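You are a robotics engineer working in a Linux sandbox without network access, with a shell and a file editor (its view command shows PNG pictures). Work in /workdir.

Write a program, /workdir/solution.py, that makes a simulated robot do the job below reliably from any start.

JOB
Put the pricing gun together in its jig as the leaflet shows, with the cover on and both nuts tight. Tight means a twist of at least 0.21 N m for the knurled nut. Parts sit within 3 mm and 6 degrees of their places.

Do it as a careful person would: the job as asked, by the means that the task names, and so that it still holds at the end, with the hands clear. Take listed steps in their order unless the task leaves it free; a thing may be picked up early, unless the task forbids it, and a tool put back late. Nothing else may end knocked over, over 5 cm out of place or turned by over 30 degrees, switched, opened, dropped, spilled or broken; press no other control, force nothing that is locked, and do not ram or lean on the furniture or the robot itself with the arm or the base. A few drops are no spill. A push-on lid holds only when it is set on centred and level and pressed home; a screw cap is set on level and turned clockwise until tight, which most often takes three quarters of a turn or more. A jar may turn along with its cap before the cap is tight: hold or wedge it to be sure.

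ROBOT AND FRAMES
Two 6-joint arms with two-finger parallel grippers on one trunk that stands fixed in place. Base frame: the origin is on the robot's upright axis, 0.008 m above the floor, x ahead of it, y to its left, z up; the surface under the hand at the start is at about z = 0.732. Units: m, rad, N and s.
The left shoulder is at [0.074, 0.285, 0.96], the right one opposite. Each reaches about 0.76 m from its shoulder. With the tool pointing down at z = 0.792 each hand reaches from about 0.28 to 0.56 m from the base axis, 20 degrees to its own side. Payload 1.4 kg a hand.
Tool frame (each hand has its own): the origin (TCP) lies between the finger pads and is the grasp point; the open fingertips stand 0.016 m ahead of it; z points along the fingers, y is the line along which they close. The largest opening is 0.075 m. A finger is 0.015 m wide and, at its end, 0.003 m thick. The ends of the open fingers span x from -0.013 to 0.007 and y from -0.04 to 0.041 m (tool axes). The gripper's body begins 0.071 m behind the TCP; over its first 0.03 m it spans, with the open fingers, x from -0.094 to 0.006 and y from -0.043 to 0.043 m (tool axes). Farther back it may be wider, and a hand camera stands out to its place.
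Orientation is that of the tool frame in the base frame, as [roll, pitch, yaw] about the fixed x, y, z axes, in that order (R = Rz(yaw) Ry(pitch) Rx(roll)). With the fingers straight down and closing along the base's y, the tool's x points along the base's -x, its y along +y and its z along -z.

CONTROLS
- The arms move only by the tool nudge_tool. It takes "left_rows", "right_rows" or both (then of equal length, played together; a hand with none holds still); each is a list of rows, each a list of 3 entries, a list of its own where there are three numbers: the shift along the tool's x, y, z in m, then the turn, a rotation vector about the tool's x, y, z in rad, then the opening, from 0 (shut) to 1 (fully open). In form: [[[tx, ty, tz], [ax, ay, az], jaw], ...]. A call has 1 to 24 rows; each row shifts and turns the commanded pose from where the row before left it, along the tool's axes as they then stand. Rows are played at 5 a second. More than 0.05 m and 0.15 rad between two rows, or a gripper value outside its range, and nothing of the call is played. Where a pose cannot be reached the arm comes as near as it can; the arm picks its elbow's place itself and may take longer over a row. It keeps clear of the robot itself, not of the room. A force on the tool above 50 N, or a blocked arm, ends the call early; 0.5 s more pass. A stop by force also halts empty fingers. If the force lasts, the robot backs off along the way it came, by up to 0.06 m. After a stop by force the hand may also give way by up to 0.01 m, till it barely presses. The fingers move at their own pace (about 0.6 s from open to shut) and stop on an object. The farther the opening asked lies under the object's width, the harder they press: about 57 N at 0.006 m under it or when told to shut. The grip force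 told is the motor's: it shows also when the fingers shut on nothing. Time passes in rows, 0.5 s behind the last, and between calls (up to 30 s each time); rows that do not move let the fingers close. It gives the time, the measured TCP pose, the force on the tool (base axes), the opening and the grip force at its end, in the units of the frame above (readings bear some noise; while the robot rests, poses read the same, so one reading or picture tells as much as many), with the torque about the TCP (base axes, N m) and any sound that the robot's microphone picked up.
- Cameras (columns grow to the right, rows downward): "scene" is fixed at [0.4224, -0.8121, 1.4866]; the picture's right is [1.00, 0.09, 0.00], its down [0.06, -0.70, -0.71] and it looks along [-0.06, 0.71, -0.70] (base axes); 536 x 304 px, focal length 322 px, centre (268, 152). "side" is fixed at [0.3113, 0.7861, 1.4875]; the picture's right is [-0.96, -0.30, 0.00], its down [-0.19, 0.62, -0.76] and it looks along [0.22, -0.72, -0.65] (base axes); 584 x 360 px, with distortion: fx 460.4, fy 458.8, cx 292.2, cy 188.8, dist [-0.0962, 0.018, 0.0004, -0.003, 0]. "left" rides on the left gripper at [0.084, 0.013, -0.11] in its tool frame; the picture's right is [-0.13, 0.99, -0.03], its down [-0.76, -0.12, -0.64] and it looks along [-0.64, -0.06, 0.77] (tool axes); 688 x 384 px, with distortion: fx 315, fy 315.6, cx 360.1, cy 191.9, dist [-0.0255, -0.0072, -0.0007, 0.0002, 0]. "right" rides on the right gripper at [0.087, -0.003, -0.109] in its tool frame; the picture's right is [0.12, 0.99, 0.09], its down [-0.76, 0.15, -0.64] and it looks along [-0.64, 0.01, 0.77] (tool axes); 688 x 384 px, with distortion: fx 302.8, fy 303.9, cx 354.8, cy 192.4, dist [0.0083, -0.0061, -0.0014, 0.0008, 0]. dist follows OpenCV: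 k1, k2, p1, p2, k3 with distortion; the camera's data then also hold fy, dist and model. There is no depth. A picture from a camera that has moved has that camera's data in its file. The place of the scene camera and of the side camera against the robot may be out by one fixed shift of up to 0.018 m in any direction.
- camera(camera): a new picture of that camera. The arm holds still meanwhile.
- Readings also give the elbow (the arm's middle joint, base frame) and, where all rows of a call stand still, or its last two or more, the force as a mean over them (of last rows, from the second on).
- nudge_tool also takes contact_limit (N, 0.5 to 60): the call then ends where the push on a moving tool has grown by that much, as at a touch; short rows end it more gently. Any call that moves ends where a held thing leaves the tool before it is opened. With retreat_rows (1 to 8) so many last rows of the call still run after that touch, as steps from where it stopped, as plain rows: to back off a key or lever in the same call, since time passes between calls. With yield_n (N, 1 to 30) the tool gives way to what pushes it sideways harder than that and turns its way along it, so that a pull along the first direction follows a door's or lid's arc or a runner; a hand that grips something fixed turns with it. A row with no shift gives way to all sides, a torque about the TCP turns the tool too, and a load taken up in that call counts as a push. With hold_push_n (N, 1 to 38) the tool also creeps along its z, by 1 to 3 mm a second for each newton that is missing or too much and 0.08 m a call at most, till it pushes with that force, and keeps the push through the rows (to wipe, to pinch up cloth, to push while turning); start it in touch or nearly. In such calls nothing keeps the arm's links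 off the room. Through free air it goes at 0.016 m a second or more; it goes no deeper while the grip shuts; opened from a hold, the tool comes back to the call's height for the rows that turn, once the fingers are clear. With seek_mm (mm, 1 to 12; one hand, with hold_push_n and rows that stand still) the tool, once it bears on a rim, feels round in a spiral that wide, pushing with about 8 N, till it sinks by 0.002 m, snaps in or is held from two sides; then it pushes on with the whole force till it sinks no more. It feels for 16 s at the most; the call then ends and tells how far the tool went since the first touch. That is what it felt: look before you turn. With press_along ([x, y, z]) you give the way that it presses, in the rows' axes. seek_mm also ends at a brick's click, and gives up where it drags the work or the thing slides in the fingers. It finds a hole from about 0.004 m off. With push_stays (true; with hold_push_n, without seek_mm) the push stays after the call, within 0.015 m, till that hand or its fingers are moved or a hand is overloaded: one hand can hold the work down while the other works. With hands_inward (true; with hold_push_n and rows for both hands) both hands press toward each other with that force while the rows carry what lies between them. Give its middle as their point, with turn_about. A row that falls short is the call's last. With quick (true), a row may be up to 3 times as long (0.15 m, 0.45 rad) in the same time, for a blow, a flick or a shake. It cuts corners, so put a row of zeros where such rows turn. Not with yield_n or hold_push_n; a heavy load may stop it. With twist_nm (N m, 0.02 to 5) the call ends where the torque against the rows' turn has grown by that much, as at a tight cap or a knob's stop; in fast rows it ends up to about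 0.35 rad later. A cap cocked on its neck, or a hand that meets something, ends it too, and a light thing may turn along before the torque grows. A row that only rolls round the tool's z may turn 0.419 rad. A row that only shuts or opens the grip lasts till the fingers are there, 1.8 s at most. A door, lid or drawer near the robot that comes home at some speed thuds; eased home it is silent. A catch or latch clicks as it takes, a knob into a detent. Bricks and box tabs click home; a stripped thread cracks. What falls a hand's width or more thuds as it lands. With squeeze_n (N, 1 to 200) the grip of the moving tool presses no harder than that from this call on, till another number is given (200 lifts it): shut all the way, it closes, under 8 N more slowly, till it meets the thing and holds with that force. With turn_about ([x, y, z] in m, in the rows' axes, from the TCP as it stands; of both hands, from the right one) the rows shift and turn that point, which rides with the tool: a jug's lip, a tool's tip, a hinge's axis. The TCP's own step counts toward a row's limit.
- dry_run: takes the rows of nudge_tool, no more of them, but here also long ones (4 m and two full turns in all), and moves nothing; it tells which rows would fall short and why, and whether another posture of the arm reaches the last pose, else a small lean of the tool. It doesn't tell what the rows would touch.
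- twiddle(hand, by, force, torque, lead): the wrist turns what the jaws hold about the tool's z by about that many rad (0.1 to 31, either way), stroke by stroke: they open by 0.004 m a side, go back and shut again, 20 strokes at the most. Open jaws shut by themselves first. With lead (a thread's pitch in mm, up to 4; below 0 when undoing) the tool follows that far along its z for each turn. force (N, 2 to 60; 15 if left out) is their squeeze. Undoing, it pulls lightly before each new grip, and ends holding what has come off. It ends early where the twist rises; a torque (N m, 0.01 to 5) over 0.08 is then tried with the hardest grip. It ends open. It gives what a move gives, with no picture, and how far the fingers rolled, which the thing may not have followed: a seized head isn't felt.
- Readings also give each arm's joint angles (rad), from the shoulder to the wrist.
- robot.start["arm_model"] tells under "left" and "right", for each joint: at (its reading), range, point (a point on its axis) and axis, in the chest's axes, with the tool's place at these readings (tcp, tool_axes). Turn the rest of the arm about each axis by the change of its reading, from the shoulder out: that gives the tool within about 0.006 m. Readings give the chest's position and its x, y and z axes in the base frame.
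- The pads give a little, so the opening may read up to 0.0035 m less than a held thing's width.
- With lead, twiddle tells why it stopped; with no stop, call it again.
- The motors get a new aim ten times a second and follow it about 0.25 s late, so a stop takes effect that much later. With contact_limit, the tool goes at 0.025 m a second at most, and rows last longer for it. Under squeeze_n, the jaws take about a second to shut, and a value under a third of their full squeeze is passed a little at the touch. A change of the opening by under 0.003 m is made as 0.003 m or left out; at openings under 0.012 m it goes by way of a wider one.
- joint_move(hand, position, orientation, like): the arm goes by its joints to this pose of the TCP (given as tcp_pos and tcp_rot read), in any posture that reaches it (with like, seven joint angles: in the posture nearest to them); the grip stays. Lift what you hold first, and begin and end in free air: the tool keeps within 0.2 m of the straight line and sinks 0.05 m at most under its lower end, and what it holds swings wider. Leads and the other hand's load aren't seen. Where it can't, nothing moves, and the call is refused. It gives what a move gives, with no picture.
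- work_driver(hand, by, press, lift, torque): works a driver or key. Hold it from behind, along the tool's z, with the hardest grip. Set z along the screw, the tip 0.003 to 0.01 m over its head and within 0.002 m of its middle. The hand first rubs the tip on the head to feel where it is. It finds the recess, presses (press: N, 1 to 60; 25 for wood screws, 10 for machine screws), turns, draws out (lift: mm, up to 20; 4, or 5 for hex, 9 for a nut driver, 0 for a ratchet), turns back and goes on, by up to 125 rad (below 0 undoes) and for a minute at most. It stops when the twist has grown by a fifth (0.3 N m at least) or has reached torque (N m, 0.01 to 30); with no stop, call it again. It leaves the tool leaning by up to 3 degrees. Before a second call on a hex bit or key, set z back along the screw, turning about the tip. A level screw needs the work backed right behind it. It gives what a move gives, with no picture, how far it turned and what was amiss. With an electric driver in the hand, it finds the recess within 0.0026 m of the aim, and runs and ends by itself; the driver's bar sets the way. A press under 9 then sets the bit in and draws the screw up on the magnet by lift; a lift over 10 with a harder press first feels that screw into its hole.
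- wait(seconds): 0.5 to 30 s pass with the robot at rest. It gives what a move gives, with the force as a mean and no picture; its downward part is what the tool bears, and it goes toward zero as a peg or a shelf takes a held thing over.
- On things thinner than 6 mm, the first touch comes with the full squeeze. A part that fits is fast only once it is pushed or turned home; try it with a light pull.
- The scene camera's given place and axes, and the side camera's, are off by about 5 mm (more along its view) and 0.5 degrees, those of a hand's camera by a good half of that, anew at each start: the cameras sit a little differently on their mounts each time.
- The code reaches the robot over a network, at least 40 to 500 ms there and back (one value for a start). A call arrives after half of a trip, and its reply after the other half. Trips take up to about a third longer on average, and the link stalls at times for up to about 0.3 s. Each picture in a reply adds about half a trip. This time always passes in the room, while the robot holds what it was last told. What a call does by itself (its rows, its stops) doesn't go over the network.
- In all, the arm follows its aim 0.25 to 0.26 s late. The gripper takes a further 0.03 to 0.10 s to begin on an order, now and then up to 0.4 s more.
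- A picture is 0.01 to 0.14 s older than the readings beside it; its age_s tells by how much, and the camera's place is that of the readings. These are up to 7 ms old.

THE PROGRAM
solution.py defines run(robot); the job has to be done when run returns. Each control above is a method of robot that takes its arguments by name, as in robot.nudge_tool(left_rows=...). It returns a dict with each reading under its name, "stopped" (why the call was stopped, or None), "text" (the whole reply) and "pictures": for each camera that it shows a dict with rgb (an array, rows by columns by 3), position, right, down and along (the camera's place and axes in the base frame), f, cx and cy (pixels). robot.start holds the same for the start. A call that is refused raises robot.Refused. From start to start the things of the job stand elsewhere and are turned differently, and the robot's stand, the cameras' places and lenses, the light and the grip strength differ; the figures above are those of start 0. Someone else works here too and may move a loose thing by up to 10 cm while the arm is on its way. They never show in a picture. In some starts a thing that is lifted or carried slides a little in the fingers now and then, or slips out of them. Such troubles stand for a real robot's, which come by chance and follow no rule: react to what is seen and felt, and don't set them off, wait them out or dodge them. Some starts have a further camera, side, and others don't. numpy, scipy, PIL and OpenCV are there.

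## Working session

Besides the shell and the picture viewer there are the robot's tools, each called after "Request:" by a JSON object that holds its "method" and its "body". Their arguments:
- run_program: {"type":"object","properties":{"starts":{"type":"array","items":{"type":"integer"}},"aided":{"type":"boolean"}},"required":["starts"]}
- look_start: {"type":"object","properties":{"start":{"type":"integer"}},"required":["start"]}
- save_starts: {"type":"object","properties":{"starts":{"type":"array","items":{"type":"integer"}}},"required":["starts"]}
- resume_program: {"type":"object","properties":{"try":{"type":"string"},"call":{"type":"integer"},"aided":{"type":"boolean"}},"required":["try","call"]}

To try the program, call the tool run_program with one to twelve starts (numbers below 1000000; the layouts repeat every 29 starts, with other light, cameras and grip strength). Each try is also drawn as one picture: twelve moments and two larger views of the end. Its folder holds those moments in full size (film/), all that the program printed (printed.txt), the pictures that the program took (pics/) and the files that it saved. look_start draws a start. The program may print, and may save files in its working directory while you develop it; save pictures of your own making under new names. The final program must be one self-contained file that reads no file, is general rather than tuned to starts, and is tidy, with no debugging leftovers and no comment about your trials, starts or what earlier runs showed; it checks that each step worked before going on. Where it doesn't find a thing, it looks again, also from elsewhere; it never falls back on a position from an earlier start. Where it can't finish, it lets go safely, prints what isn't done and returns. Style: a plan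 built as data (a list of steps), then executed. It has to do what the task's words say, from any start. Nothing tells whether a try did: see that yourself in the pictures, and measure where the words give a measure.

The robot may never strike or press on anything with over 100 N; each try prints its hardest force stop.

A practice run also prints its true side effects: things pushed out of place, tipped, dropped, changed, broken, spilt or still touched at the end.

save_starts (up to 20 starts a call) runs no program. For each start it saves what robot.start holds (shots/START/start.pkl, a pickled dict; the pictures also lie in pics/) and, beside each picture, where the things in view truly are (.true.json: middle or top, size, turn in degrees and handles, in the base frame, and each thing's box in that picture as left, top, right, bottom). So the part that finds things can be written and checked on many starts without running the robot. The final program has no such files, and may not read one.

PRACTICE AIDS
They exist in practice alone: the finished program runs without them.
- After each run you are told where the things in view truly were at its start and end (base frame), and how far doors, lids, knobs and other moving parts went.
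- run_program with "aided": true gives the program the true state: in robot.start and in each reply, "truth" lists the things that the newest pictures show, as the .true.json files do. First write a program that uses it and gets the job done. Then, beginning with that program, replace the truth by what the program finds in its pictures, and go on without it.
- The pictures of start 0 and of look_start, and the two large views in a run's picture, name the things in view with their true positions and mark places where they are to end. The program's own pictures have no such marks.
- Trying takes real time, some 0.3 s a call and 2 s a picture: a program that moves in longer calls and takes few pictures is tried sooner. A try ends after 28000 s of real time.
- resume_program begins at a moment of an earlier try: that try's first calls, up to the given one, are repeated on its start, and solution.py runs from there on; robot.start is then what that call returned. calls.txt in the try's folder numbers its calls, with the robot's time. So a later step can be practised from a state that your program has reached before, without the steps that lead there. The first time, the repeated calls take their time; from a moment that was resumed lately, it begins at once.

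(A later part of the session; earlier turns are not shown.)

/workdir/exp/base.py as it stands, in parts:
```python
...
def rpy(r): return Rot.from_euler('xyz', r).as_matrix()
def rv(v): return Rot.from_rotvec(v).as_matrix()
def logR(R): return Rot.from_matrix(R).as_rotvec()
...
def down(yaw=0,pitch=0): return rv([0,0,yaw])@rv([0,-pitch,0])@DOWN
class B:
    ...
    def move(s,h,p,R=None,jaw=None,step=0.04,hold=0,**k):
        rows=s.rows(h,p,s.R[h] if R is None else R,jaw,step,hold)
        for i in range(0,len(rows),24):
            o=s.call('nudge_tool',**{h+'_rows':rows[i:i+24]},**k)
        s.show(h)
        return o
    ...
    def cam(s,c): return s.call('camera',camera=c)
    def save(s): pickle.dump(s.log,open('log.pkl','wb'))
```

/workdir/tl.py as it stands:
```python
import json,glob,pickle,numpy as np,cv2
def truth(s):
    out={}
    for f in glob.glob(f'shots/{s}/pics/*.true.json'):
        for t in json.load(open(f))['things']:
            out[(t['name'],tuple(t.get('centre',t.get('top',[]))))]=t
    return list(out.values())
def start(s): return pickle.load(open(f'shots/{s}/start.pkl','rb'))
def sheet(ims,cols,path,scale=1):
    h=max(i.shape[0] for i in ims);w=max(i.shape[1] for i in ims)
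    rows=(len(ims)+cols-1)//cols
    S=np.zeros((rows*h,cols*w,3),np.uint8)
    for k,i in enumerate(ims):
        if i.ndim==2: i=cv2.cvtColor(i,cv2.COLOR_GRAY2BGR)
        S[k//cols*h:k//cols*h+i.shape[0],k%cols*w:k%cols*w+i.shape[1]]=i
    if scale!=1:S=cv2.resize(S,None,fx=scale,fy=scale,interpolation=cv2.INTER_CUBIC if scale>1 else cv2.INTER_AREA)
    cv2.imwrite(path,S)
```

```bash
cd /workdir && cat > exp/kin.py <<'E'
import numpy as np
from scipy.spatial.transform import Rotation as Rot
BASE={'left':np.array([0.06,0.3,0.96]),'right':np.array([0.06,-0.3,0.96])}
LINKS=np.array([[0,0,0],[0.02,0,0],[0,0,0.264],[0.245,0,0.06],[0.074,0,0],[0,0,0]])
AXES=np.array([[0,0,1.],[0,1,0],[0,1,0],[0,1,0],[0,0,-1],[1,0,0]])
TOOL_P=np.array([0.1663,0,-0.044]); TOOL_R=np.array([[0,0,1.],[0,1,0],[-1,0,0]])
LIM=np.array([[-2.5,2.5],[-1.53,2.05],[-1.33,1.48],[-1.53,1.53],[-1.53,1.53],[-2.05,2.05]])
def joints(h,reading):
    q=np.array(reading)[[0,1,3,4,5,6]]-[0,0,np.pi/2,0,np.pi/2,0]
    return q*[-1,1,1,1,-1,-1] if h=='left' else q
def fk(h,q,full=False):
    p=BASE[h].copy();R=np.eye(3);P=[];A=[]
    for l,a,x in zip(LINKS,AXES,q):
        p=p+R@l;P.append(p);A.append(R@a);R=R@Rot.from_rotvec(a*x).as_matrix()
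    if full: return p+R@TOOL_P,R@TOOL_R,np.array(P),np.array(A)
    return p+R@TOOL_P,R@TOOL_R
def ik(h,p,R):
    F=R@TOOL_R.T; w=p-F@TOOL_P-BASE[h]
    q1=np.arctan2(w[1],w[0]); G=Rot.from_rotvec([0,0,-q1]).as_matrix()@F
    pitch=np.arctan2(-G[2,0],G[0,0]); q6=-np.arcsin(G[1,0]); q7=np.arctan2(-G[1,2],G[1,1])
    r=np.hypot(w[0],w[1])-0.02-0.074*np.cos(pitch); z=w[2]+0.074*np.sin(pitch)
    a,b=0.264,np.hypot(0.245,0.06); d=np.hypot(r,z)
    if d>a+b: return None
    bend=np.arccos((d*d-a*a-b*b)/(2*a*b))
    q2=np.arctan2(r,z)-np.arctan2(b*np.sin(bend),a+b*np.cos(bend))
    q4=bend-np.arctan2(0.245,0.06)
    q=np.array([q1,q2,q4,pitch-q2-q4,q6,q7])
    return q if np.all((q>LIM[:,0])&(q<LIM[:,1])) else None
E
python3 -c "
from tl import *
from exp.kin import *
from exp.base import *
for s in (0,7):
  st=start(s)
  for h in BASE:
    q=joints(h,st[h+'_joint angles']);p,R=fk(h,q);print(p-st[h+'_tcp_pos'],logR(R.T@rpy(st[h+'_tcp_rot'])),ik(h,p,R)-q)
q=np.array([.3,1,-.8,.7,.4,-1]);print(ik('left',*fk('left',q)))
# needed tilt per part
def need(h,p):
    yaw=np.arctan2(*(np.array(p)-BASE[h])[1::-1])
    for t in range(0,70,1):
        q=ik(h,np.array(p),down(yaw,np.radians(t)))
        if q is not None and q[2]>-1.33+0.25: return t
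    return 99
for s in range(29):
    o=''
    for t in sorted(truth(s),key=lambda t:t['name']):
        n=t['name']
        if n in('feed wheel','guide roller','ink roller','knurled nut','price label roll','print head','trigger lever'):
            o+='%s %2d/%2d '%(n[:4],need('left',t['centre']),need('right',t['centre']))
        if n=='pricing gun shell':
            c=np.array(t['centre'])
            for nn,d in(('G',[.045,.045,.025]),('S1',[.005,.045,.025]),('S2',[.025,-.105,.025])):
                o+='[%s %2d/%2d] '%(nn,need('left',c+d),need('right',c+d))
    print(s,o)
"

```

```text
[ 0.00024184 -0.00010517 -0.00023671] [-0.00032573 -0.00084675 -0.000391  ] [ 0.00000000e+00 -2.22044605e-16  6.66133815e-16 -6.66133815e-16
  1.38777878e-17  0.00000000e+00]
[ 2.00668010e-05 -1.65957421e-04  6.94895263e-05] [-0.00043911  0.00105646  0.00159907] [ 1.94289029e-16  1.73472348e-18  8.88178420e-16 -8.88178420e-16
  6.07153217e-18  1.94289029e-16]
[ 1.11825384e-05 -1.96844114e-04 -2.62148397e-07] [-0.00103534  0.00240033 -0.0004317 ] [-1.11022302e-16 -3.05311332e-16  8.88178420e-16 -6.66133815e-16
  2.25514052e-17 -1.11022302e-16]
[ 2.68247414e-04  3.67952771e-04 -2.84279903e-05] [ 0.00126989 -0.00135709 -0.00045806] [ 0.00000000e+00 -3.74700271e-16  1.55431223e-15 -1.33226763e-15
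  6.93889390e-18  0.00000000e+00]
[ 0.3  1.  -0.8  0.7  0.4 -1. ]
0 feed 54/ 0 guid 99/ 0 ink  99/ 2 knur 50/ 0 knur 99/11 pric 21/ 0 [G 22/13] [S1 15/ 5] [S2 43/ 0] prin 26/38 trig  0/23 
1 feed 26/ 0 guid 25/ 0 ink  99/ 0 knur 24/ 0 knur 59/ 0 pric 47/ 0 [G  4/20] [S1  0/13] [S2 21/ 0] prin  4/69 trig  0/61 
2 feed 14/ 0 guid 99/40 ink   0/ 0 knur 49/ 0 knur 49/58 pric 46/ 3 [G 11/54] [S1  2/45] [S2 19/25] prin  0/99 trig  0/99 
3 feed 50/ 0 guid 99/ 0 ink  99/ 0 knur 99/ 0 knur 99/ 0 pric 51/ 0 [G 11/13] [S1  4/ 6] [S2 30/ 0] prin  0/35 trig  0/49 
4 feed 62/26 guid 99/16 ink  99/ 0 knur 14/ 0 knur 55/37 pric 33/ 0 [G  9/36] [S1  0/28] [S2 22/11] prin  0/60 trig  0/99 
5 feed  0/ 0 guid  0/ 0 ink  27/ 0 knur 99/ 4 knur 22/10 pric 21/ 0 [G  0/38] [S1  0/32] [S2  8/11] prin  0/65 trig  0/62 
6 feed 99/ 0 guid 63/ 0 ink  38/ 0 knur 21/ 0 knur 36/ 0 pric 56/ 0 [G 12/24] [S1  3/17] [S2 28/ 2] prin  0/99 trig  0/39 
7 feed 99/18 guid 99/19 ink  99/ 0 knur 25/ 0 knur 42/ 0 pric 43/ 0 [G 17/27] [S1  9/20] [S2 33/ 6] prin  0/99 trig  0/39 
8 feed 99/ 0 guid 56/ 0 ink  99/17 knur 57/14 knur 99/11 pric 29/ 0 [G 16/30] [S1  8/23] [S2 32/ 9] prin 18/66 trig  0/63 
9 feed 37/ 0 guid 25/ 0 ink  32/ 3 knur 20/ 0 knur 20/ 0 pric 47/ 0 [G  0/26] [S1  0/19] [S2 11/ 0] prin  0/99 trig  0/53 
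10 feed 27/ 0 guid 46/ 0 ink  99/ 0 knur 99/ 0 knur 58/ 4 pric 99/ 0 [G 14/14] [S1  7/ 6] [S2 34/ 0] prin  0/27 trig  0/55 
11 feed 33/ 0 guid 25/ 0 ink  99/ 7 knur 62/31 knur 26/ 8 pric 24/ 0 [G 12/45] [S1  3/38] [S2 22/20] prin 19/64 trig  0/99 
12 feed 13/ 0 guid 54/21 ink  99/23 knur 99/14 knur 46/ 0 pric 99/ 0 prin 11/99 trig  0/56 
13 feed 50/20 guid 47/ 0 ink  35/ 0 knur 99/11 knur 60/15 pric 21/ 0 [G  9/20] [S1  1/13] [S2 26/ 0] prin  0/40 trig  0/66 
14 feed 63/ 7 guid 46/ 0 ink  15/ 0 knur 99/ 0 knur 99/ 0 pric 99/ 0 [G 16/21] [S1  8/13] [S2 33/ 0] prin 10/54 trig  0/41 
15 feed 99/14 guid 99/22 ink  99/ 3 knur 99/23 knur 31/ 0 pric 39/ 0 [G 18/33] [S1  9/25] [S2 32/11] prin  8/60 trig  0/54 
16 feed 28/ 0 guid 59/ 0 ink  15/ 0 knur 35/ 3 knur 54/ 0 pric 41/ 0 [G  0/17] [S1  0/10] [S2 12/ 0] prin  3/48 trig  0/49 
17 feed 41/ 0 guid 36/ 0 ink  52/ 0 knur 34/ 0 knur  0/ 0 pric 27/ 0 [G  0/26] [S1  0/19] [S2 14/ 1] prin  0/99 trig  0/52 
18 feed 99/ 0 guid 99/24 ink  15/ 0 knur 59/ 0 knur 99/ 0 pric 99/ 4 [G 24/27] [S1 16/19] [S2 42/ 8] prin  3/69 trig  0/44 
19 feed 23/ 0 guid 33/ 0 ink   0/ 0 knur 12/ 0 knur  0/ 0 pric 52/18 [G 14/44] [S1  5/36] [S2 25/19] prin  5/99 trig 20/99 
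20 feed  6/ 0 guid 15/ 0 ink  40/ 0 knur 49/ 0 knur 44/ 0 pric 99/16 [G 19/35] [S1 11/28] [S2 34/14] prin  8/99 trig  0/51 
21 feed 31/ 0 guid 39/22 ink  29/20 knur 22/ 0 knur 15/ 0 pric 49/ 0 [G  0/37] [S1  0/31] [S2  6/10] prin  0/99 trig  0/99 
22 feed 64/ 0 guid 36/ 0 ink  99/ 0 knur 40/ 0 knur  3/ 0 pric 60/14 [G  7/45] [S1  0/38] [S2 17/18] prin  7/99 trig  0/99 
23 feed 99/ 0 guid 30/ 0 ink  53/ 0 knur 66/14 knur 39/ 0 pric 99/ 5 [G  9/26] [S1  0/18] [S2 25/ 3] prin  4/99 trig  0/47 
24 feed 65/ 0 guid 99/ 0 ink  39/ 0 knur 99/ 0 knur 59/ 0 pric 99/ 2 [G 12/ 9] [S1  5/ 2] [S2 32/ 0] prin  4/44 trig  0/31 
25 feed 16/ 0 guid 99/ 0 ink  31/14 knur 39/ 0 knur 61/ 7 pric 28/ 0 [G  1/25] [S1  0/19] [S2 16/ 1] prin  0/99 trig  0/55 
26 feed 99/20 guid 23/ 0 ink  43/ 0 knur 36/ 0 knur 47/17 pric 68/ 0 [G 14/43] [S1  5/36] [S2 26/19] prin  3/99 trig  2/99 
27 feed  0/ 0 guid  0/ 0 ink  46/15 knur 28/ 0 knur 41/ 0 pric 43/ 0 [G  5/29] [S1  0/22] [S2 19/ 5] prin 13/99 trig  0/55 
28 feed 45/ 0 guid 99/ 0 ink  50/ 0 knur 31/ 0 knur 49/ 0 pric 29/ 0 [G  1/26] [S1  0/19] [S2 17/ 1] prin 12/53 trig  2/99 
```

```bash
cd /workdir && cat >> exp/base.py <<'E'
    def go(s,h,p,R,**k):
        p=np.array(p,float); w=logR(s.R[h].T@R)
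        for t in np.linspace(0.1,1,10):
            q=ik(h,s.p[h]+(p-s.p[h])*t,s.R[h]@rv(w*t))
            if q is None or q[2]<-1.2: print('SKIP',p); return False
        s.move(h,p,R,**k); return True
E
cat exp/kin.py exp/base.py > solution.py; cat >> solution.py <<'E'
def run(robot):
    b=B(robot)
    try:
        b.go('left',[0.3,0.35,0.95],down(0,0.2))
        b.go('right',[0.42,-0.1,0.86],down(0.4,0.3))
        for i in range(2): b.move('right',b.p['right'])
        for ax in range(3):
            for sg in (1,-1):
                for i in range(8):
                    b.move('right',b.p['right']+np.eye(3)[ax]*sg*0.001)
        for p,y,pi in [([0.45,-0.1,0.9],0.4,0.1),([0.48,-0.06,0.87],0.4,0.2),([0.52,-0.05,0.82],0.0,0.3),([0.5,-0.06,0.83],0.0,0.1),([0.49,-0.02,0.82],0.8,0.3),([0.49,-0.0,0.82],1.5,0.3),([0.48,-0.02,0.83],2.1,0.),([0.47,-0.02,0.81],2.1,-0.2),([0.48,-0.1,0.83],2.1,0.),([0.5,-0.16,0.81],1.5,0.),([0.52,-0.16,0.81],0,0.2),([0.52,-0.2,0.81],-0.8,0.2),([0.5,-0.2,0.81],-1.5,0.),([0.49,-0.08,0.82],-1.3,0),([0.5,-0.08,0.81],-0.6,0.3),([0.51,-0.04,0.80],0.3,0.5),
              ([0.56,-0.27,0.80],0,0.2),([0.44,-0.29,0.80],0,0.),([0.39,-0.32,0.79],0,-0.4),([0.35,-0.39,0.79],0,0.),([0.38,-0.19,0.80],0,0.),([0.59,0.04,0.80],0.55,0.75)]:
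            if b.go('right',p,down(y,pi)): b.cam('right')
        b.go('right',[0.35,-0.35,0.9],down(0,0.2))
        for j in (0.6,0.3,0.): b.move('right',b.p['right'],jaw=j); b.cam('right')
        for p,y,pi in [([0.45,0.05,0.9],-0.5,0.2),([0.48,-0.04,0.85],-0.6,0.4),([0.49,-0.04,0.81],-0.6,0.35),([0.48,-0.04,0.81],-1.3,0.4),([0.49,-0.03,0.81],0,0.4),([0.6,0.05,0.8],-0.4,0.5),([0.47,0.13,0.82],-0.4,0.),([0.46,0.12,0.82],1.2,0.),([0.44,0.1,0.82],-1.5,0.),([0.33,0.05,0.85],-0.5,0.),([0.29,0.0,0.85],-1.5,0.),([0.31,0.05,0.85],0.7,0.)]:
            if b.go('left',p,down(y,pi)): b.cam('left')
        b.go('left',[0.5,0.2,0.95],down(0,0.7))
        for p in ([0.66,0.2,1.0],[0.66,0.12,1.0],[0.65,0.3,0.95],[0.65,0.2,0.95]):
            if b.go('left',p,down(0,0.8)): b.cam('left')
    finally: b.save()
E
```

```text
(no output)
```

Request:
{"method": "run_program", "body": {"starts": [0], "aided": true}}

```text
start 0: the program ran to its end; ended at 133 s after 134 calls; force stops 0; side effects: none; picture: runs/005_start0/film.png
truly, at the start (base frame, m): price label roll middle [0.363, -0.187, 0.751], turned -55.0 degrees; guide roller middle [0.34, -0.393, 0.751], turned 67.0 degrees; feed wheel middle [0.381, -0.32, 0.751], turned -53.0 degrees; ink roller middle [0.553, -0.267, 0.751], turned -139.0 degrees; print head middle [0.6, 0.05, 0.748], turned 65.0 degrees; trigger lever middle [0.454, 0.132, 0.751], turned 66.0 degrees; pricing gun cover middle [0.287, 0.044, 0.75], turned -103.0 degrees; knurled nut middle [0.427, -0.279, 0.747], turned 95.0 degrees; knurled nut middle [0.571, -0.447, 0.739], turned 139.0 degrees; pricing gun parts board middle [0.422, -0.079, 0.741], turned -92.0 degrees; pricing gun shell middle [0.483, -0.083,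 0.76], turned -92.0 degrees
truly, at the end (base frame, m): price label roll middle [0.363, -0.187, 0.751], turned -55.0 degrees; guide roller middle [0.34, -0.393, 0.751], turned 67.0 degrees; feed wheel middle [0.381, -0.32, 0.751], turned -53.0 degrees; ink roller middle [0.553, -0.267, 0.751], turned -139.0 degrees; print head middle [0.6, 0.05, 0.748], turned 65.0 degrees; trigger lever middle [0.454, 0.132, 0.751], turned 66.0 degrees; pricing gun cover middle [0.287, 0.044, 0.75], turned -103.0 degrees; knurled nut middle [0.427, -0.279, 0.747], turned 95.0 degrees; knurled nut middle [0.571, -0.447, 0.739], turned 139.0 degrees; pricing gun leaflet middle [0.791, 0.265, 0.87], turned -89.0 degrees; pricing gun parts board middle [0.422, -0.079, 0.741], turned -92.0 degrees; pricing gun shell middle [0.483, -0.083, 0.76], turned -92.0 degrees; yellow t-shirt middle [0.72, -0.433, 0.769], its own corners (two of the hem, then the upper outer ends) [[0.636, -0.42, 0.734], [0.728, -0.406, 0.734], [0.732, -0.535, 0.733], [0.665, -0.356, 0.733]], the middle of its top edge [0.805, -0.506, 0.739], 17% lying open; pen pot middle [0.752, -0.237, 0.781], turned -53.0 degrees
pics [] None
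    left cmd [ 0.49 -0.03  0.81] err mm [1.2 0.3 3.3] rot deg [-0.2 -0.3 -0.3] F [3.4, -1.9, -0.5] T [-0.07, -0.02, -0.05] open 0.0751 0.0 t 104.8
113 camera 0.7s pics ['left'] None
114 nudge_tool 1.0s pics [] None
    left cmd [0.6  0.05 0.8 ] err mm [0.  0.  2.3] rot deg [-0.  -0.5  0.1] F [0.9, 0.4, 0.5] T [0.07, 0.02, 0.06] open 0.0751 0.1 t 106.5
115 camera 0.5s pics ['left'] None
116 nudge_tool 1.0s pics [] None
    left cmd [0.47 0.13 0.82] err mm [ 1.7 -2.2 -2.8] rot deg [ 0.2  0.2 -0.3] F [10.5, -3.6, 0.4] T [-0.01, 0.09, -0.04] open 0.0751 0.1 t 108.2
117 camera 0.5s pics ['left'] None
118 nudge_tool 1.8s pics [] None
    left cmd [0.46 0.12 0.82] err mm [-1.4  1.1 -2.6] rot deg [ 0.2  0.6 -0.4] F [-5.7, 1.8, 0.0] T [-0.06, -0.07, -0.03] open 0.0751 0.0 t 111.7
119 camera 0.6s pics ['left'] None
120 nudge_tool 2.8s pics [] None
    left cmd [0.44 0.1  0.82] err mm [-0.1  1.2 -1.6] rot deg [0.4 0.2 0.1] F [7.8, -5.2, -0.4] T [-0.05, 0.04, 0.01] open 0.0751 0.0 t 116.5
121 camera 0.6s pics ['left'] None
122 nudge_tool 1.4s pics [] None
    left cmd [0.33 0.05 0.85] err mm [ 1.5  2.4 -0.7] rot deg [0.2 0.2 0.3] F [6.1, -5.7, 0.0] T [0.1, 0.05, -0.08] open 0.0751 0.1 t 119.1
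123 camera 0.6s pics ['left'] None
124 nudge_tool 1.3s pics [] None
    left cmd [0.29 0.   0.85] err mm [ 1.7 -0.   2. ] rot deg [-0.3 -0.1  0.4] F [2.1, -3.2, 0.8] T [0.03, 0.01, 0.08] open 0.0751 0.1 t 121.6
125 camera 0.6s pics ['left'] None
126 nudge_tool 2.2s pics [] None
    left cmd [0.31 0.05 0.85] err mm [ 0.9  0.1 -0.8] rot deg [ 0.1  0.2 -0.2] F [5.1, -5.1, -0.5] T [0.07, 0.04, -0.05] open 0.0751 0.1 t 125.8
127 camera 0.6s pics ['left'] None
128 nudge_tool 1.2s pics [] None
    left cmd [0.5  0.2  0.95] err mm [ 0.1  0.7 -0.3] rot deg [0.2 0.5 0.3] F [5.2, -2.2, 0.6] T [0.02, 0.08, 0.12] open 0.0751 0.0 t 128.1
129 nudge_tool 0.9s pics [] None
    left cmd [0.66 0.2  1.  ] err mm [ 0.3 -1.4  2.1] rot deg [-0.1 -0.7  0.3] F [-11.4, 2.7, -3.7] T [-0.04, -0.08, 0.06] open 0.0751 0.1 t 129.7
130 camera 0.5s pics ['left'] None
SKIP [0.66 0.12 1.  ]
131 nudge_tool 0.7s pics [] None
    left cmd [0.65 0.3  0.95] err mm [-0.6 -0.3 -1.2] rot deg [0.  0.2 0.5] F [5.1, -0.7, 2.7] T [0.0, 0.11, 0.09] open 0.0751 0.0 t 131.2
132 camera 0.5s pics ['left'] None
133 nudge_tool 0.8s pics [] None
    left cmd [0.65 0.2  0.95] err mm [1.4 1.1 1.7] rot deg [-0.1 -0.3 -0. ] F [-12.9, 3.6, -2.9] T [0.0, -0.11, -0.11] open 0.0751 0.1 t 132.7
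134 camera 0.6s pics ['left'] None
```

```bash
cd /workdir && grep -v nudge_tool runs/005_start0/printed.txt | head -52 | cut -c10-110; grep SKIP runs/005_start0/printed.txt; cat >> tl.py <<'E'
def pics(run):
    L=pickle.load(open(glob.glob(f'runs/{run:03d}_*/log.pkl')[0],'rb'));out=[];last=None
    for k,e in enumerate(L):
        o=e[2]
        if 'left_tcp_pos' in o: last=o
        if e[0]=='camera':
            c=e[1]['camera'];out.append(dict(o['pictures'][c],cam=c,k=k,read=last,truth=o.get('truth')))
    return out
def bgr(p): return np.ascontiguousarray(p['rgb'][...,::-1])
def lab(im,t): cv2.putText(im,str(t),(3,16),0,0.6,(0,255,255),1,cv2.LINE_AA); return im
E
python3 -c "
from tl import *
P=pics(5);print(len(P))
sheet([lab(bgr(p),i) for i,p in enumerate(P[:25])],5,'v/a.png',0.58)
sheet([lab(bgr(p),i+25) for i,p in enumerate(P[25:])],3,'v/b.png',0.9)
"
```

```text
cmd [0.3  0.35 0.95] err mm [-2.3  1.7  0.8] rot deg [0.1 0.2 0.2] F [-0.4, -0.8, 0.6] T [0.04, 0.07,
 cmd [ 0.42 -0.1   0.86] err mm [-2.3 -0.4 -0.5] rot deg [ 0.2  0.3 -0.6] F [-5.2, -2.4, -1.1] T [0.0
 cmd [ 0.42 -0.1   0.86] err mm [-2.4 -0.4 -0.4] rot deg [ 0.3  0.3 -0.5] F [-1.9, -1.7, -0.9] T [0.0
 cmd [ 0.42 -0.1   0.86] err mm [-2.4 -0.4 -0.4] rot deg [ 0.3  0.3 -0.5] F [-1.6, -1.6, -0.8] T [0.0
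 cmd [ 0.421 -0.1    0.86 ] err mm [-1.6  0.5  0.4] rot deg [ 0.2  0.1 -0.3] F [-1.3, -0.9, 0.6] T [0
 cmd [ 0.422 -0.1    0.86 ] err mm [-1.2  1.   0.3] rot deg [ 0.2  0.1 -0.2] F [1.8, 0.3, 0.9] T [0.0
 cmd [ 0.423 -0.1    0.86 ] err mm [-1.6  0.2  0.5] rot deg [ 0.2 -0.  -0.1] F [-1.9, -0.1, -0.9] T [
 cmd [ 0.424 -0.1    0.86 ] err mm [-0.8  1.1  0.3] rot deg [ 0.2 -0.  -0.1] F [-1.3, -1.0, 0.0] T [0
 cmd [ 0.425 -0.1    0.86 ] err mm [-0.3  1.2  1. ] rot deg [ 0.1 -0.1 -0.1] F [-0.5, -1.4, -0.1] T [
 cmd [ 0.426 -0.1    0.86 ] err mm [0.  2.3 0.9] rot deg [ 0.1 -0.1 -0.1] F [-6.7, -4.0, -0.3] T [0.0
 cmd [ 0.427 -0.1    0.86 ] err mm [-0.3  1.3  1.3] rot deg [ 0.2 -0.2  0. ] F [-2.7, -1.1, 0.6] T [0
 cmd [ 0.428 -0.1    0.86 ] err mm [-0.7  1.9  0.6] rot deg [ 0.2 -0.2  0. ] F [-1.5, -1.8, 0.7] T [0
 cmd [ 0.427 -0.1    0.86 ] err mm [0.7 2.3 0.9] rot deg [ 0.2 -0.2  0. ] F [0.3, 0.7, 0.5] T [0.03, 
 cmd [ 0.426 -0.1    0.86 ] err mm [0.6 1.6 0. ] rot deg [0.  0.1 0. ] F [1.6, 1.6, 0.7] T [0.0, 0.02
 cmd [ 0.425 -0.1    0.86 ] err mm [ 0.5  1.1 -1.2] rot deg [-0.1  0.3 -0. ] F [1.0, 1.9, 0.0] T [0.0
 cmd [ 0.424 -0.1    0.86 ] err mm [-0.4  0.8 -1.6] rot deg [-0.2  0.5  0.1] F [4.6, 3.1, -0.9] T [0.
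 cmd [ 0.423 -0.1    0.86 ] err mm [-1.   1.1 -1.6] rot deg [-0.1  0.4  0.2] F [4.1, 1.6, 0.0] T [0.0
 cmd [ 0.422 -0.1    0.86 ] err mm [-0.3  0.6 -1.9] rot deg [-0.2  0.5  0.1] F [1.9, 1.7, 0.1] T [0.0
 cmd [ 0.421 -0.1    0.86 ] err mm [-0.1 -0.1 -1.9] rot deg [-0.2  0.5  0.1] F [4.2, 2.1, -0.6] T [0.
 cmd [ 0.42 -0.1   0.86] err mm [ 0.1 -0.3 -2.4] rot deg [-0.3  0.5  0.1] F [2.3, 1.3, 0.2] T [-0.01,
 cmd [ 0.42  -0.099  0.86 ] err mm [-0.5 -0.6 -3. ] rot deg [-0.2  0.6  0.1] F [-1.5, -1.9, -1.3] T [
 cmd [ 0.42  -0.098  0.86 ] err mm [-0.9 -0.7 -2.6] rot deg [-0.2  0.6  0.1] F [0.3, -0.6, -0.4] T [0
 cmd [ 0.42  -0.097  0.86 ] err mm [-1.4 -1.  -2.7] rot deg [-0.3  0.5  0.1] F [0.7, -0.8, -0.4] T [0
 cmd [ 0.42  -0.096  0.86 ] err mm [-1.4 -2.1 -2.7] rot deg [-0.3  0.5  0.1] F [-0.1, 0.6, -0.5] T [0
 cmd [ 0.42  -0.095  0.86 ] err mm [-0.3 -1.3 -1.4] rot deg [-0.1  0.4  0.1] F [-2.6, -1.7, -0.8] T [
 cmd [ 0.42  -0.094  0.86 ] err mm [-0.4 -0.8 -0.4] rot deg [-0.   0.3  0.1] F [-2.4, -1.6, -1.3] T [
 cmd [ 0.42  -0.093  0.86 ] err mm [-0.4 -1.9 -0.5] rot deg [0.1 0.3 0.2] F [-1.5, -2.1, -1.1] T [-0.
 cmd [ 0.42  -0.092  0.86 ] err mm [ 0.3 -1.5  0.5] rot deg [0.1 0.2 0.2] F [-0.1, -1.7, -0.8] T [0.0
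 cmd [ 0.42  -0.093  0.86 ] err mm [ 0.3 -0.6  0.5] rot deg [0.1 0.2 0.2] F [0.2, -1.3, 0.6] T [0.01,
 cmd [ 0.42  -0.094  0.86 ] err mm [0.5 0.1 0.5] rot deg [0.1 0.2 0.2] F [-0.6, 0.7, 0.8] T [0.02, 0.
 cmd [ 0.42  -0.095  0.86 ] err mm [0.7 0.6 0.7] rot deg [0.2 0.1 0. ] F [4.7, 2.1, -0.3] T [-0.03, 0
 cmd [ 0.42  -0.096  0.86 ] err mm [ 0.1  0.2 -0.4] rot deg [ 0.1  0.3 -0.1] F [0.3, -0.3, -0.6] T [0
 cmd [ 0.42  -0.097  0.86 ] err mm [-0.4  1.  -0.8] rot deg [-0.1  0.4  0. ] F [1.2, 0.7, -0.9] T [0.
 cmd [ 0.42  -0.098  0.86 ] err mm [-0.1  1.1 -1. ] rot deg [-0.1  0.4  0.1] F [1.4, 1.7, 1.2] T [-0.
 cmd [ 0.42  -0.099  0.86 ] err mm [ 0.3  0.7 -1.4] rot deg [-0.2  0.4 -0. ] F [1.5, 0.7, -0.1] T [0.
 cmd [ 0.42 -0.1   0.86] err mm [-1.   1.  -1.2] rot deg [-0.3  0.5 -0. ] F [1.6, 1.1, 0.0] T [0.02, 
 cmd [ 0.42  -0.1    0.861] err mm [-1.   1.1 -2.1] rot deg [-0.3  0.5  0.1] F [1.2, 1.2, -0.3] T [0.
 cmd [ 0.42  -0.1    0.862] err mm [-0.9  1.5 -2.8] rot deg [-0.2  0.4  0.1] F [0.8, 0.5, -0.9] T [0.
 cmd [ 0.42  -0.1    0.863] err mm [-1.   1.4 -3.9] rot deg [-0.3  0.5  0.1] F [0.3, 0.7, 0.0] T [0.0
 cmd [ 0.42  -0.1    0.864] err mm [-1.5  1.  -3.8] rot deg [-0.3  0.5  0.1] F [0.6, 0.9, -1.3] T [0.
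 cmd [ 0.42  -0.1    0.865] err mm [-1.3  0.8 -4.2] rot deg [-0.3  0.5  0.1] F [1.0, 0.5, -1.8] T [-0
 cmd [ 0.42  -0.1    0.866] err mm [-1.6  0.8 -4.2] rot deg [-0.3  0.6  0.1] F [-0.7, 0.3, -1.3] T [0
 cmd [ 0.42  -0.1    0.867] err mm [-1.7  0.7 -4.7] rot deg [-0.3  0.6  0.1] F [0.7, 0.6, -1.6] T [0.
 cmd [ 0.42  -0.1    0.868] err mm [-2.2  0.4 -4.3] rot deg [-0.3  0.6  0.1] F [0.1, 0.1, -0.6] T [0.
 cmd [ 0.42  -0.1    0.867] err mm [-2.4  0.7 -3.4] rot deg [-0.3  0.6  0.1] F [0.7, 0.7, -0.9] T [0.
 cmd [ 0.42  -0.1    0.866] err mm [-2.7  1.6 -2.5] rot deg [-0.2  0.6  0.2] F [-3.0, -2.4, -1.7] T [
 cmd [ 0.42  -0.1    0.865] err mm [-1.6  0.5 -1.6] rot deg [-0.3  0.5  0.1] F [1.5, -0.5, 0.5] T [0.
 cmd [ 0.42  -0.1    0.864] err mm [-1.7  1.  -0.6] rot deg [-0.2  0.4  0.1] F [3.7, 2.3, 0.5] T [0.0
 cmd [ 0.42  -0.1    0.863] err mm [-1.5  0.9 -0.7] rot deg [-0.2  0.4  0.1] F [0.7, 1.6, 0.5] T [-0.
 cmd [ 0.42  -0.1    0.862] err mm [-0.6  1.4  0.1] rot deg [-0.1  0.3  0.1] F [0.2, -0.4, 0.4] T [0.
 cmd [ 0.42  -0.1    0.861] err mm [0.  1.2 0.9] rot deg [0.  0.1 0.1] F [0.8, 0.5, 1.3] T [-0.03, 0.
 cmd [ 0.42 -0.1   0.86] err mm [-0.1  1.5  1.7] rot deg [0.  0.1 0.1] F [0.1, 0.4, 0.7] T [0.01, 0.0
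SKIP [0.66 0.12 1.  ]
40
```

View /workdir/v/a.png

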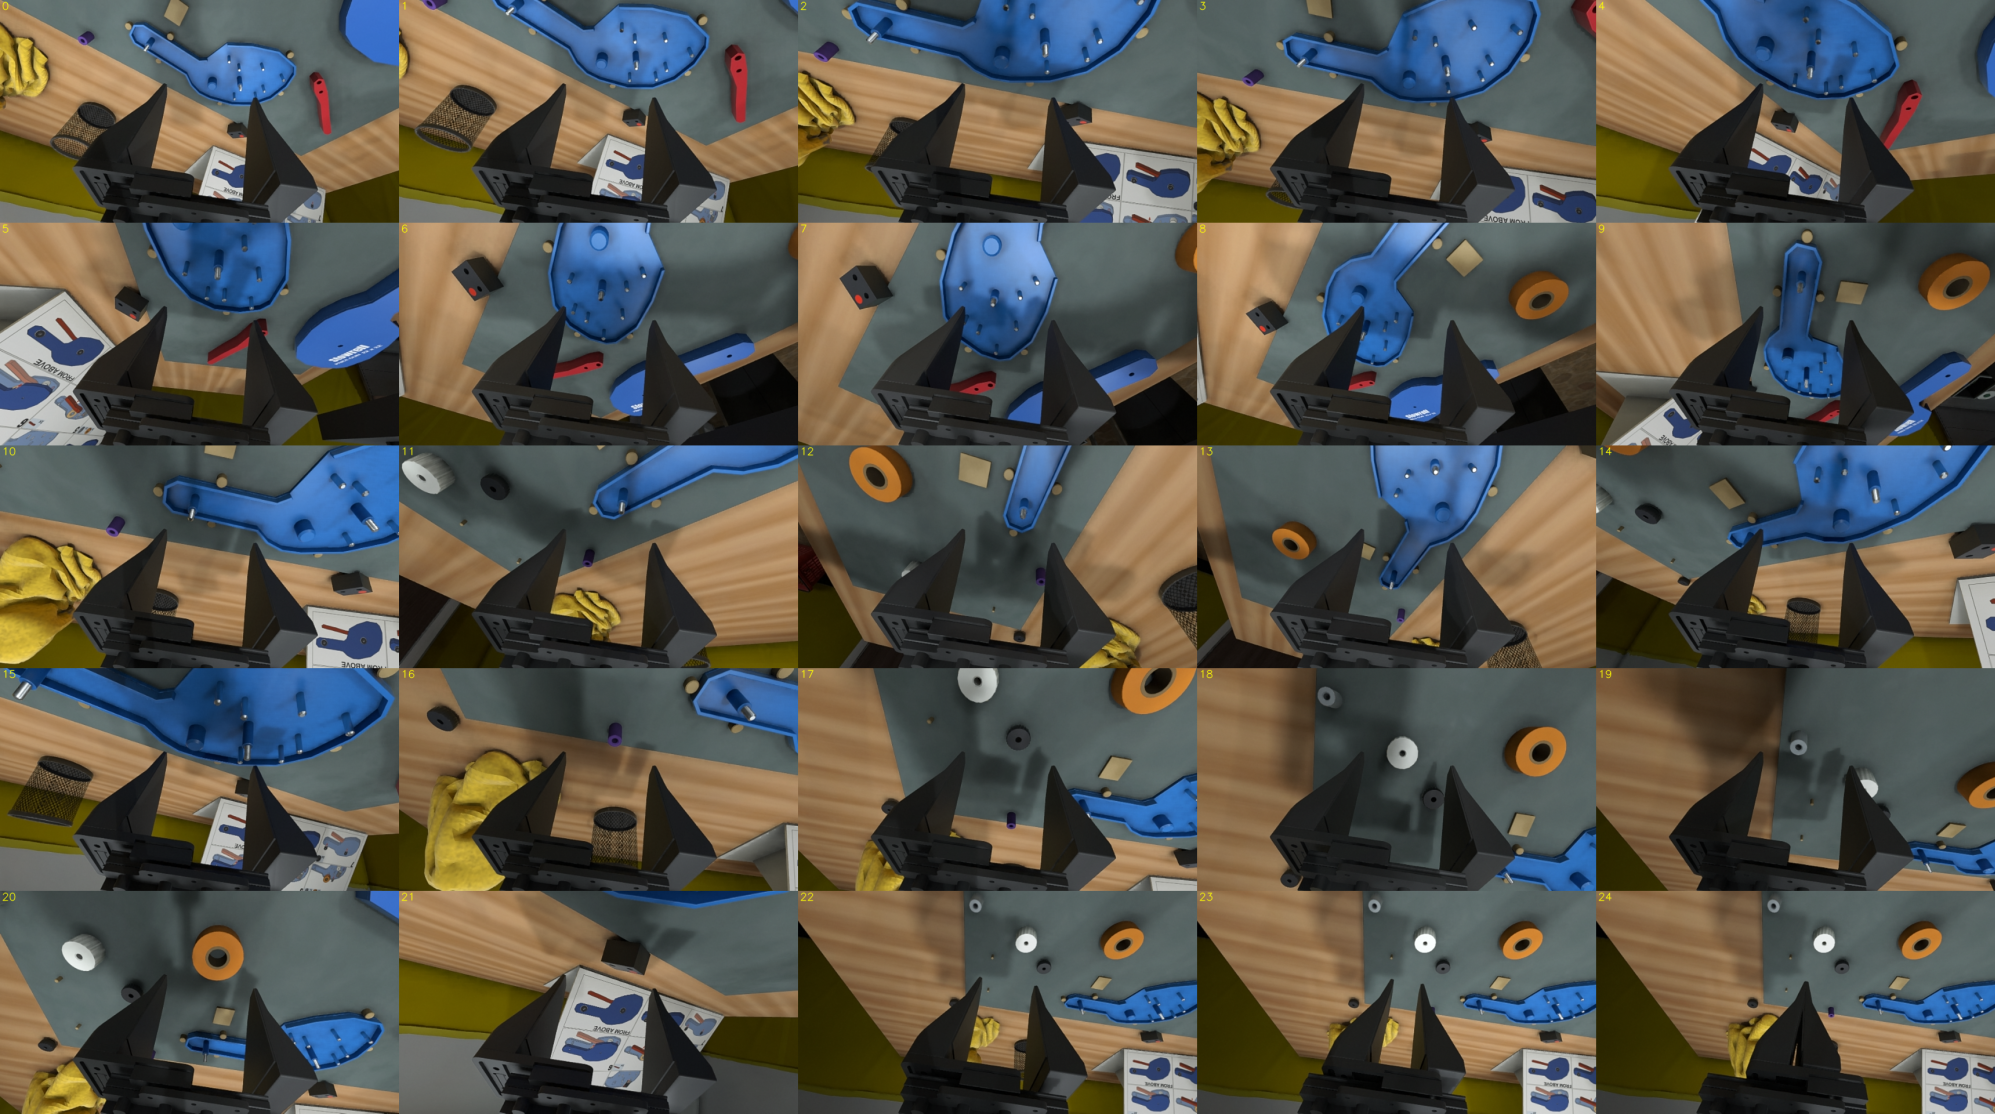

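View /workdir/v/b.png

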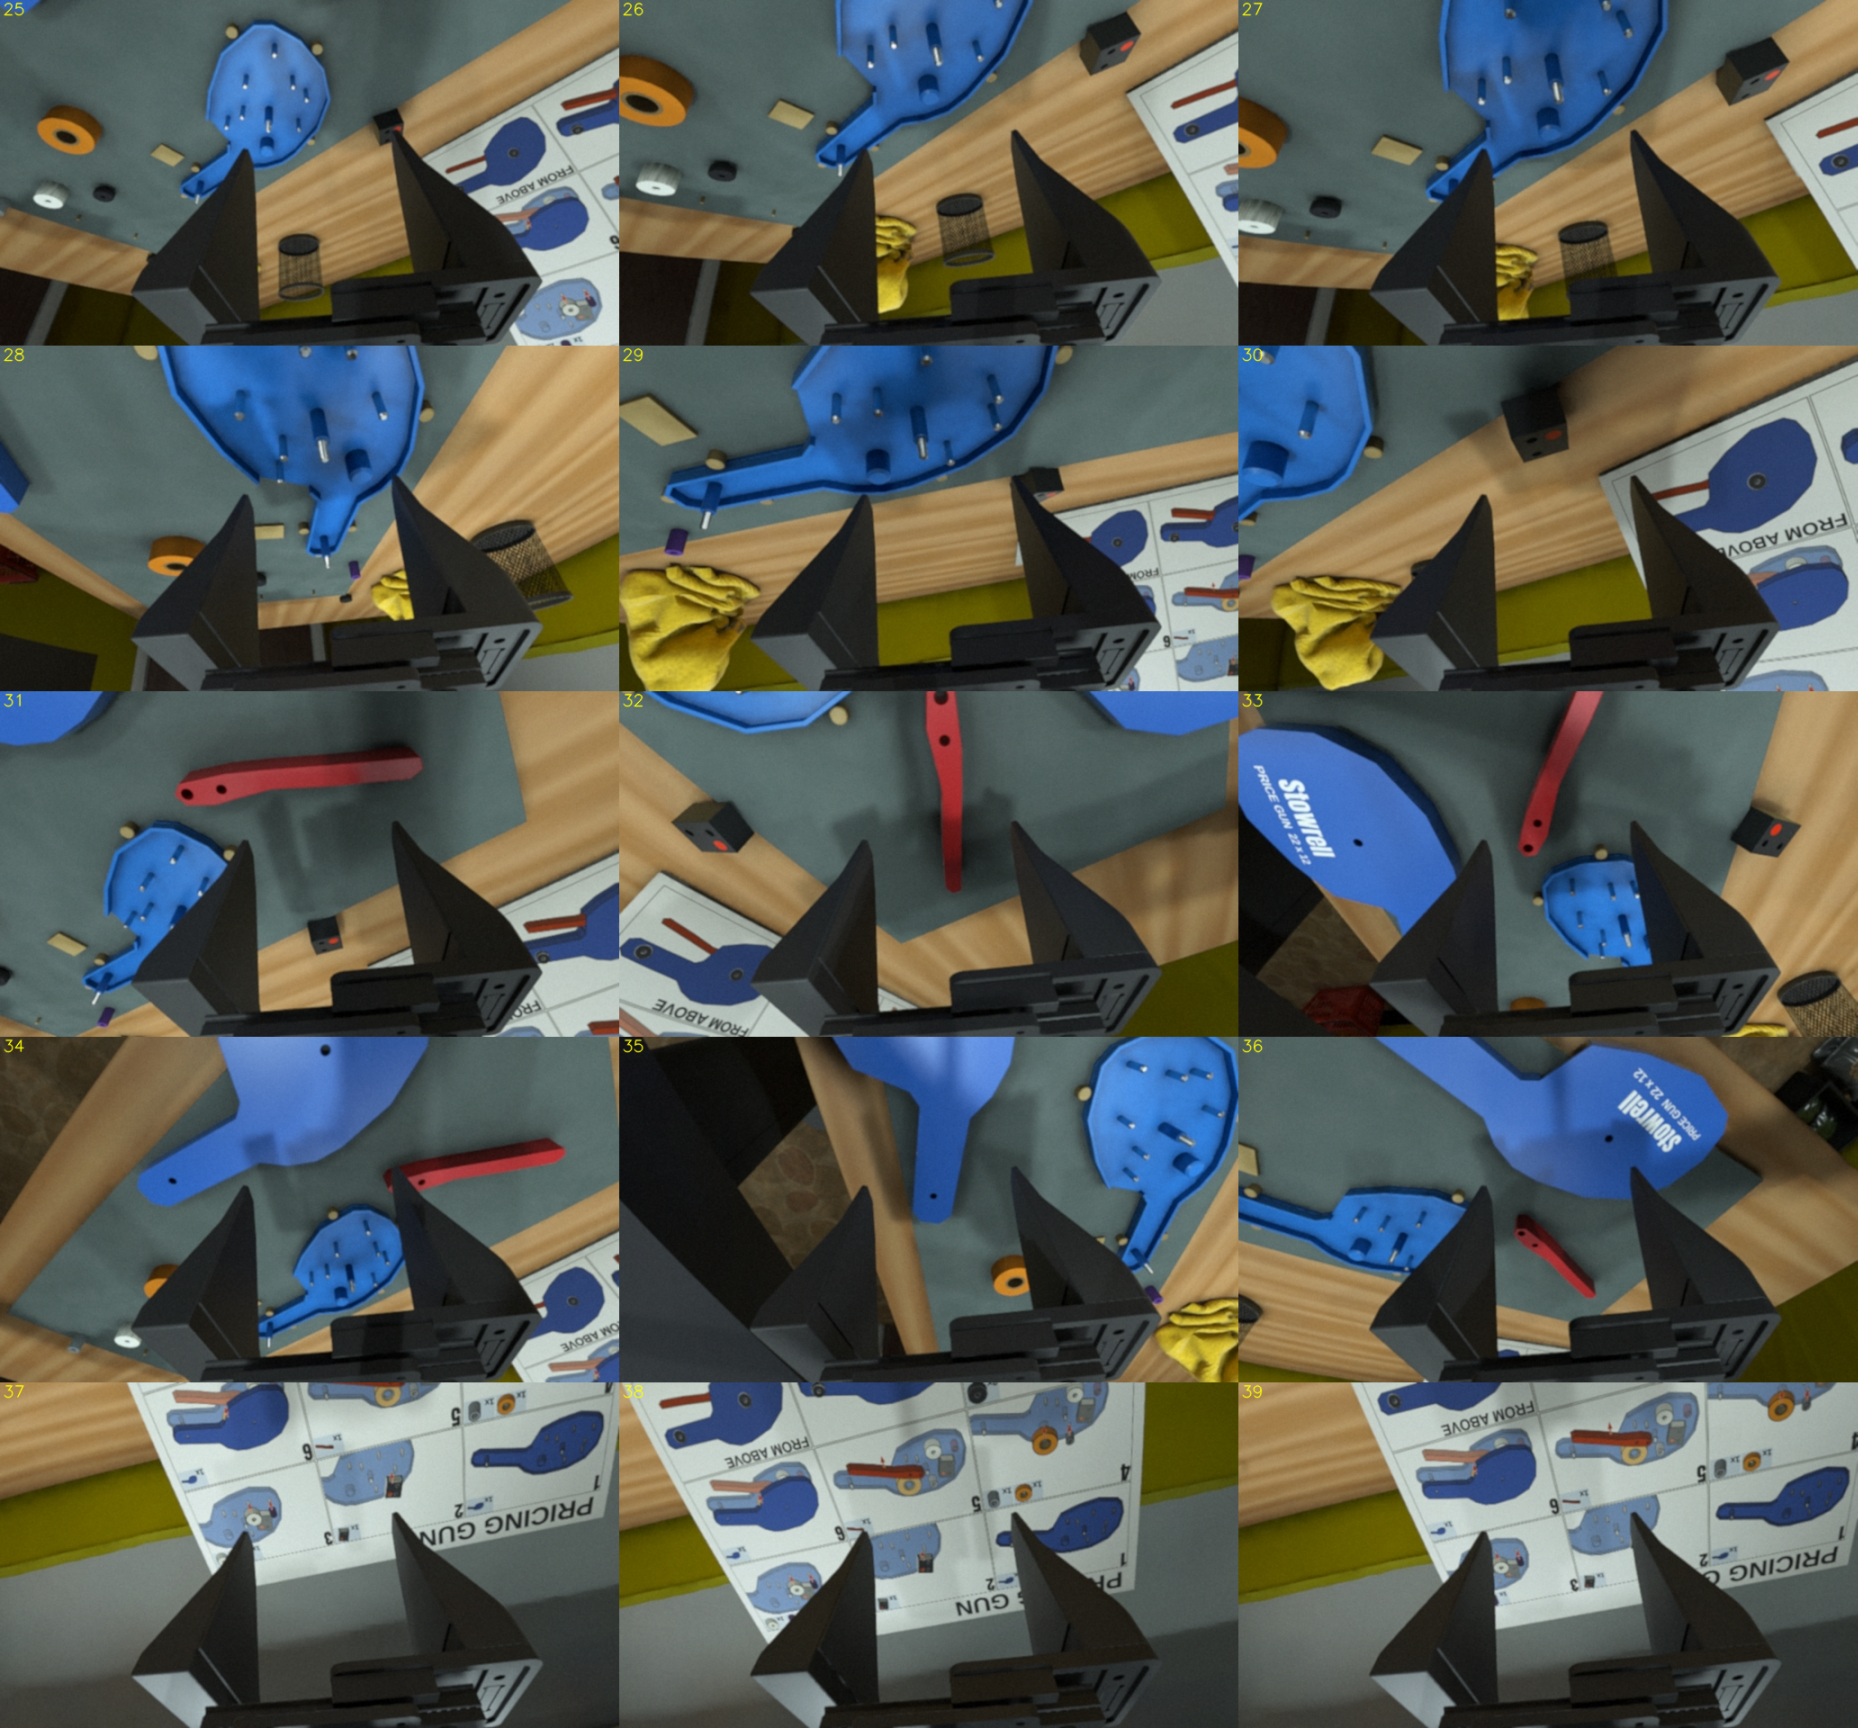

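```bash
cd /workdir && cat >> tl.py <<'E'
def crop(im,cx,cy,w,h,k):
    M=np.array([[k,0,-(cx-w/2)*k],[0,k,-(cy-h/2)*k]],float)
    return cv2.warpAffine(im,M,(int(w*k),int(h*k)),flags=cv2.INTER_CUBIC)
E
python3 -c "
from tl import *
P=pics(5);Q=pics(4)
f=lambda i:np.ascontiguousarray(i[::-1,::-1])
ims=[f(crop(bgr(P[37]),420,100,120,90,4)),f(crop(bgr(P[38]),190,230,120,90,4)),f(crop(bgr(P[38]),470,40,120,90,4)),f(crop(bgr(P[38]),325,90,120,90,4)),
crop(bgr(P[7]),120,110,120,90,4),crop(bgr(P[18]),355,148,80,60,6),crop(bgr(P[17]),380,122,80,60,6),crop(bgr(P[16]),372,115,80,60,6),
crop(bgr(P[19]),348,130,80,60,6),crop(bgr(P[20]),376,110,120,90,4),crop(bgr(P[15]),450,120,120,90,4),crop(bgr(P[14]),420,65,160,120,3),
crop(bgr(P[16]),585,65,120,90,4),crop(bgr(P[4]),560,175,120,90,4),crop(bgr(P[24]),360,190,120,90,4),crop(bgr(P[20]),130,190,160,120,3)]
sheet(ims,4,'v/a.png')
"
```

```text
(no output)
```

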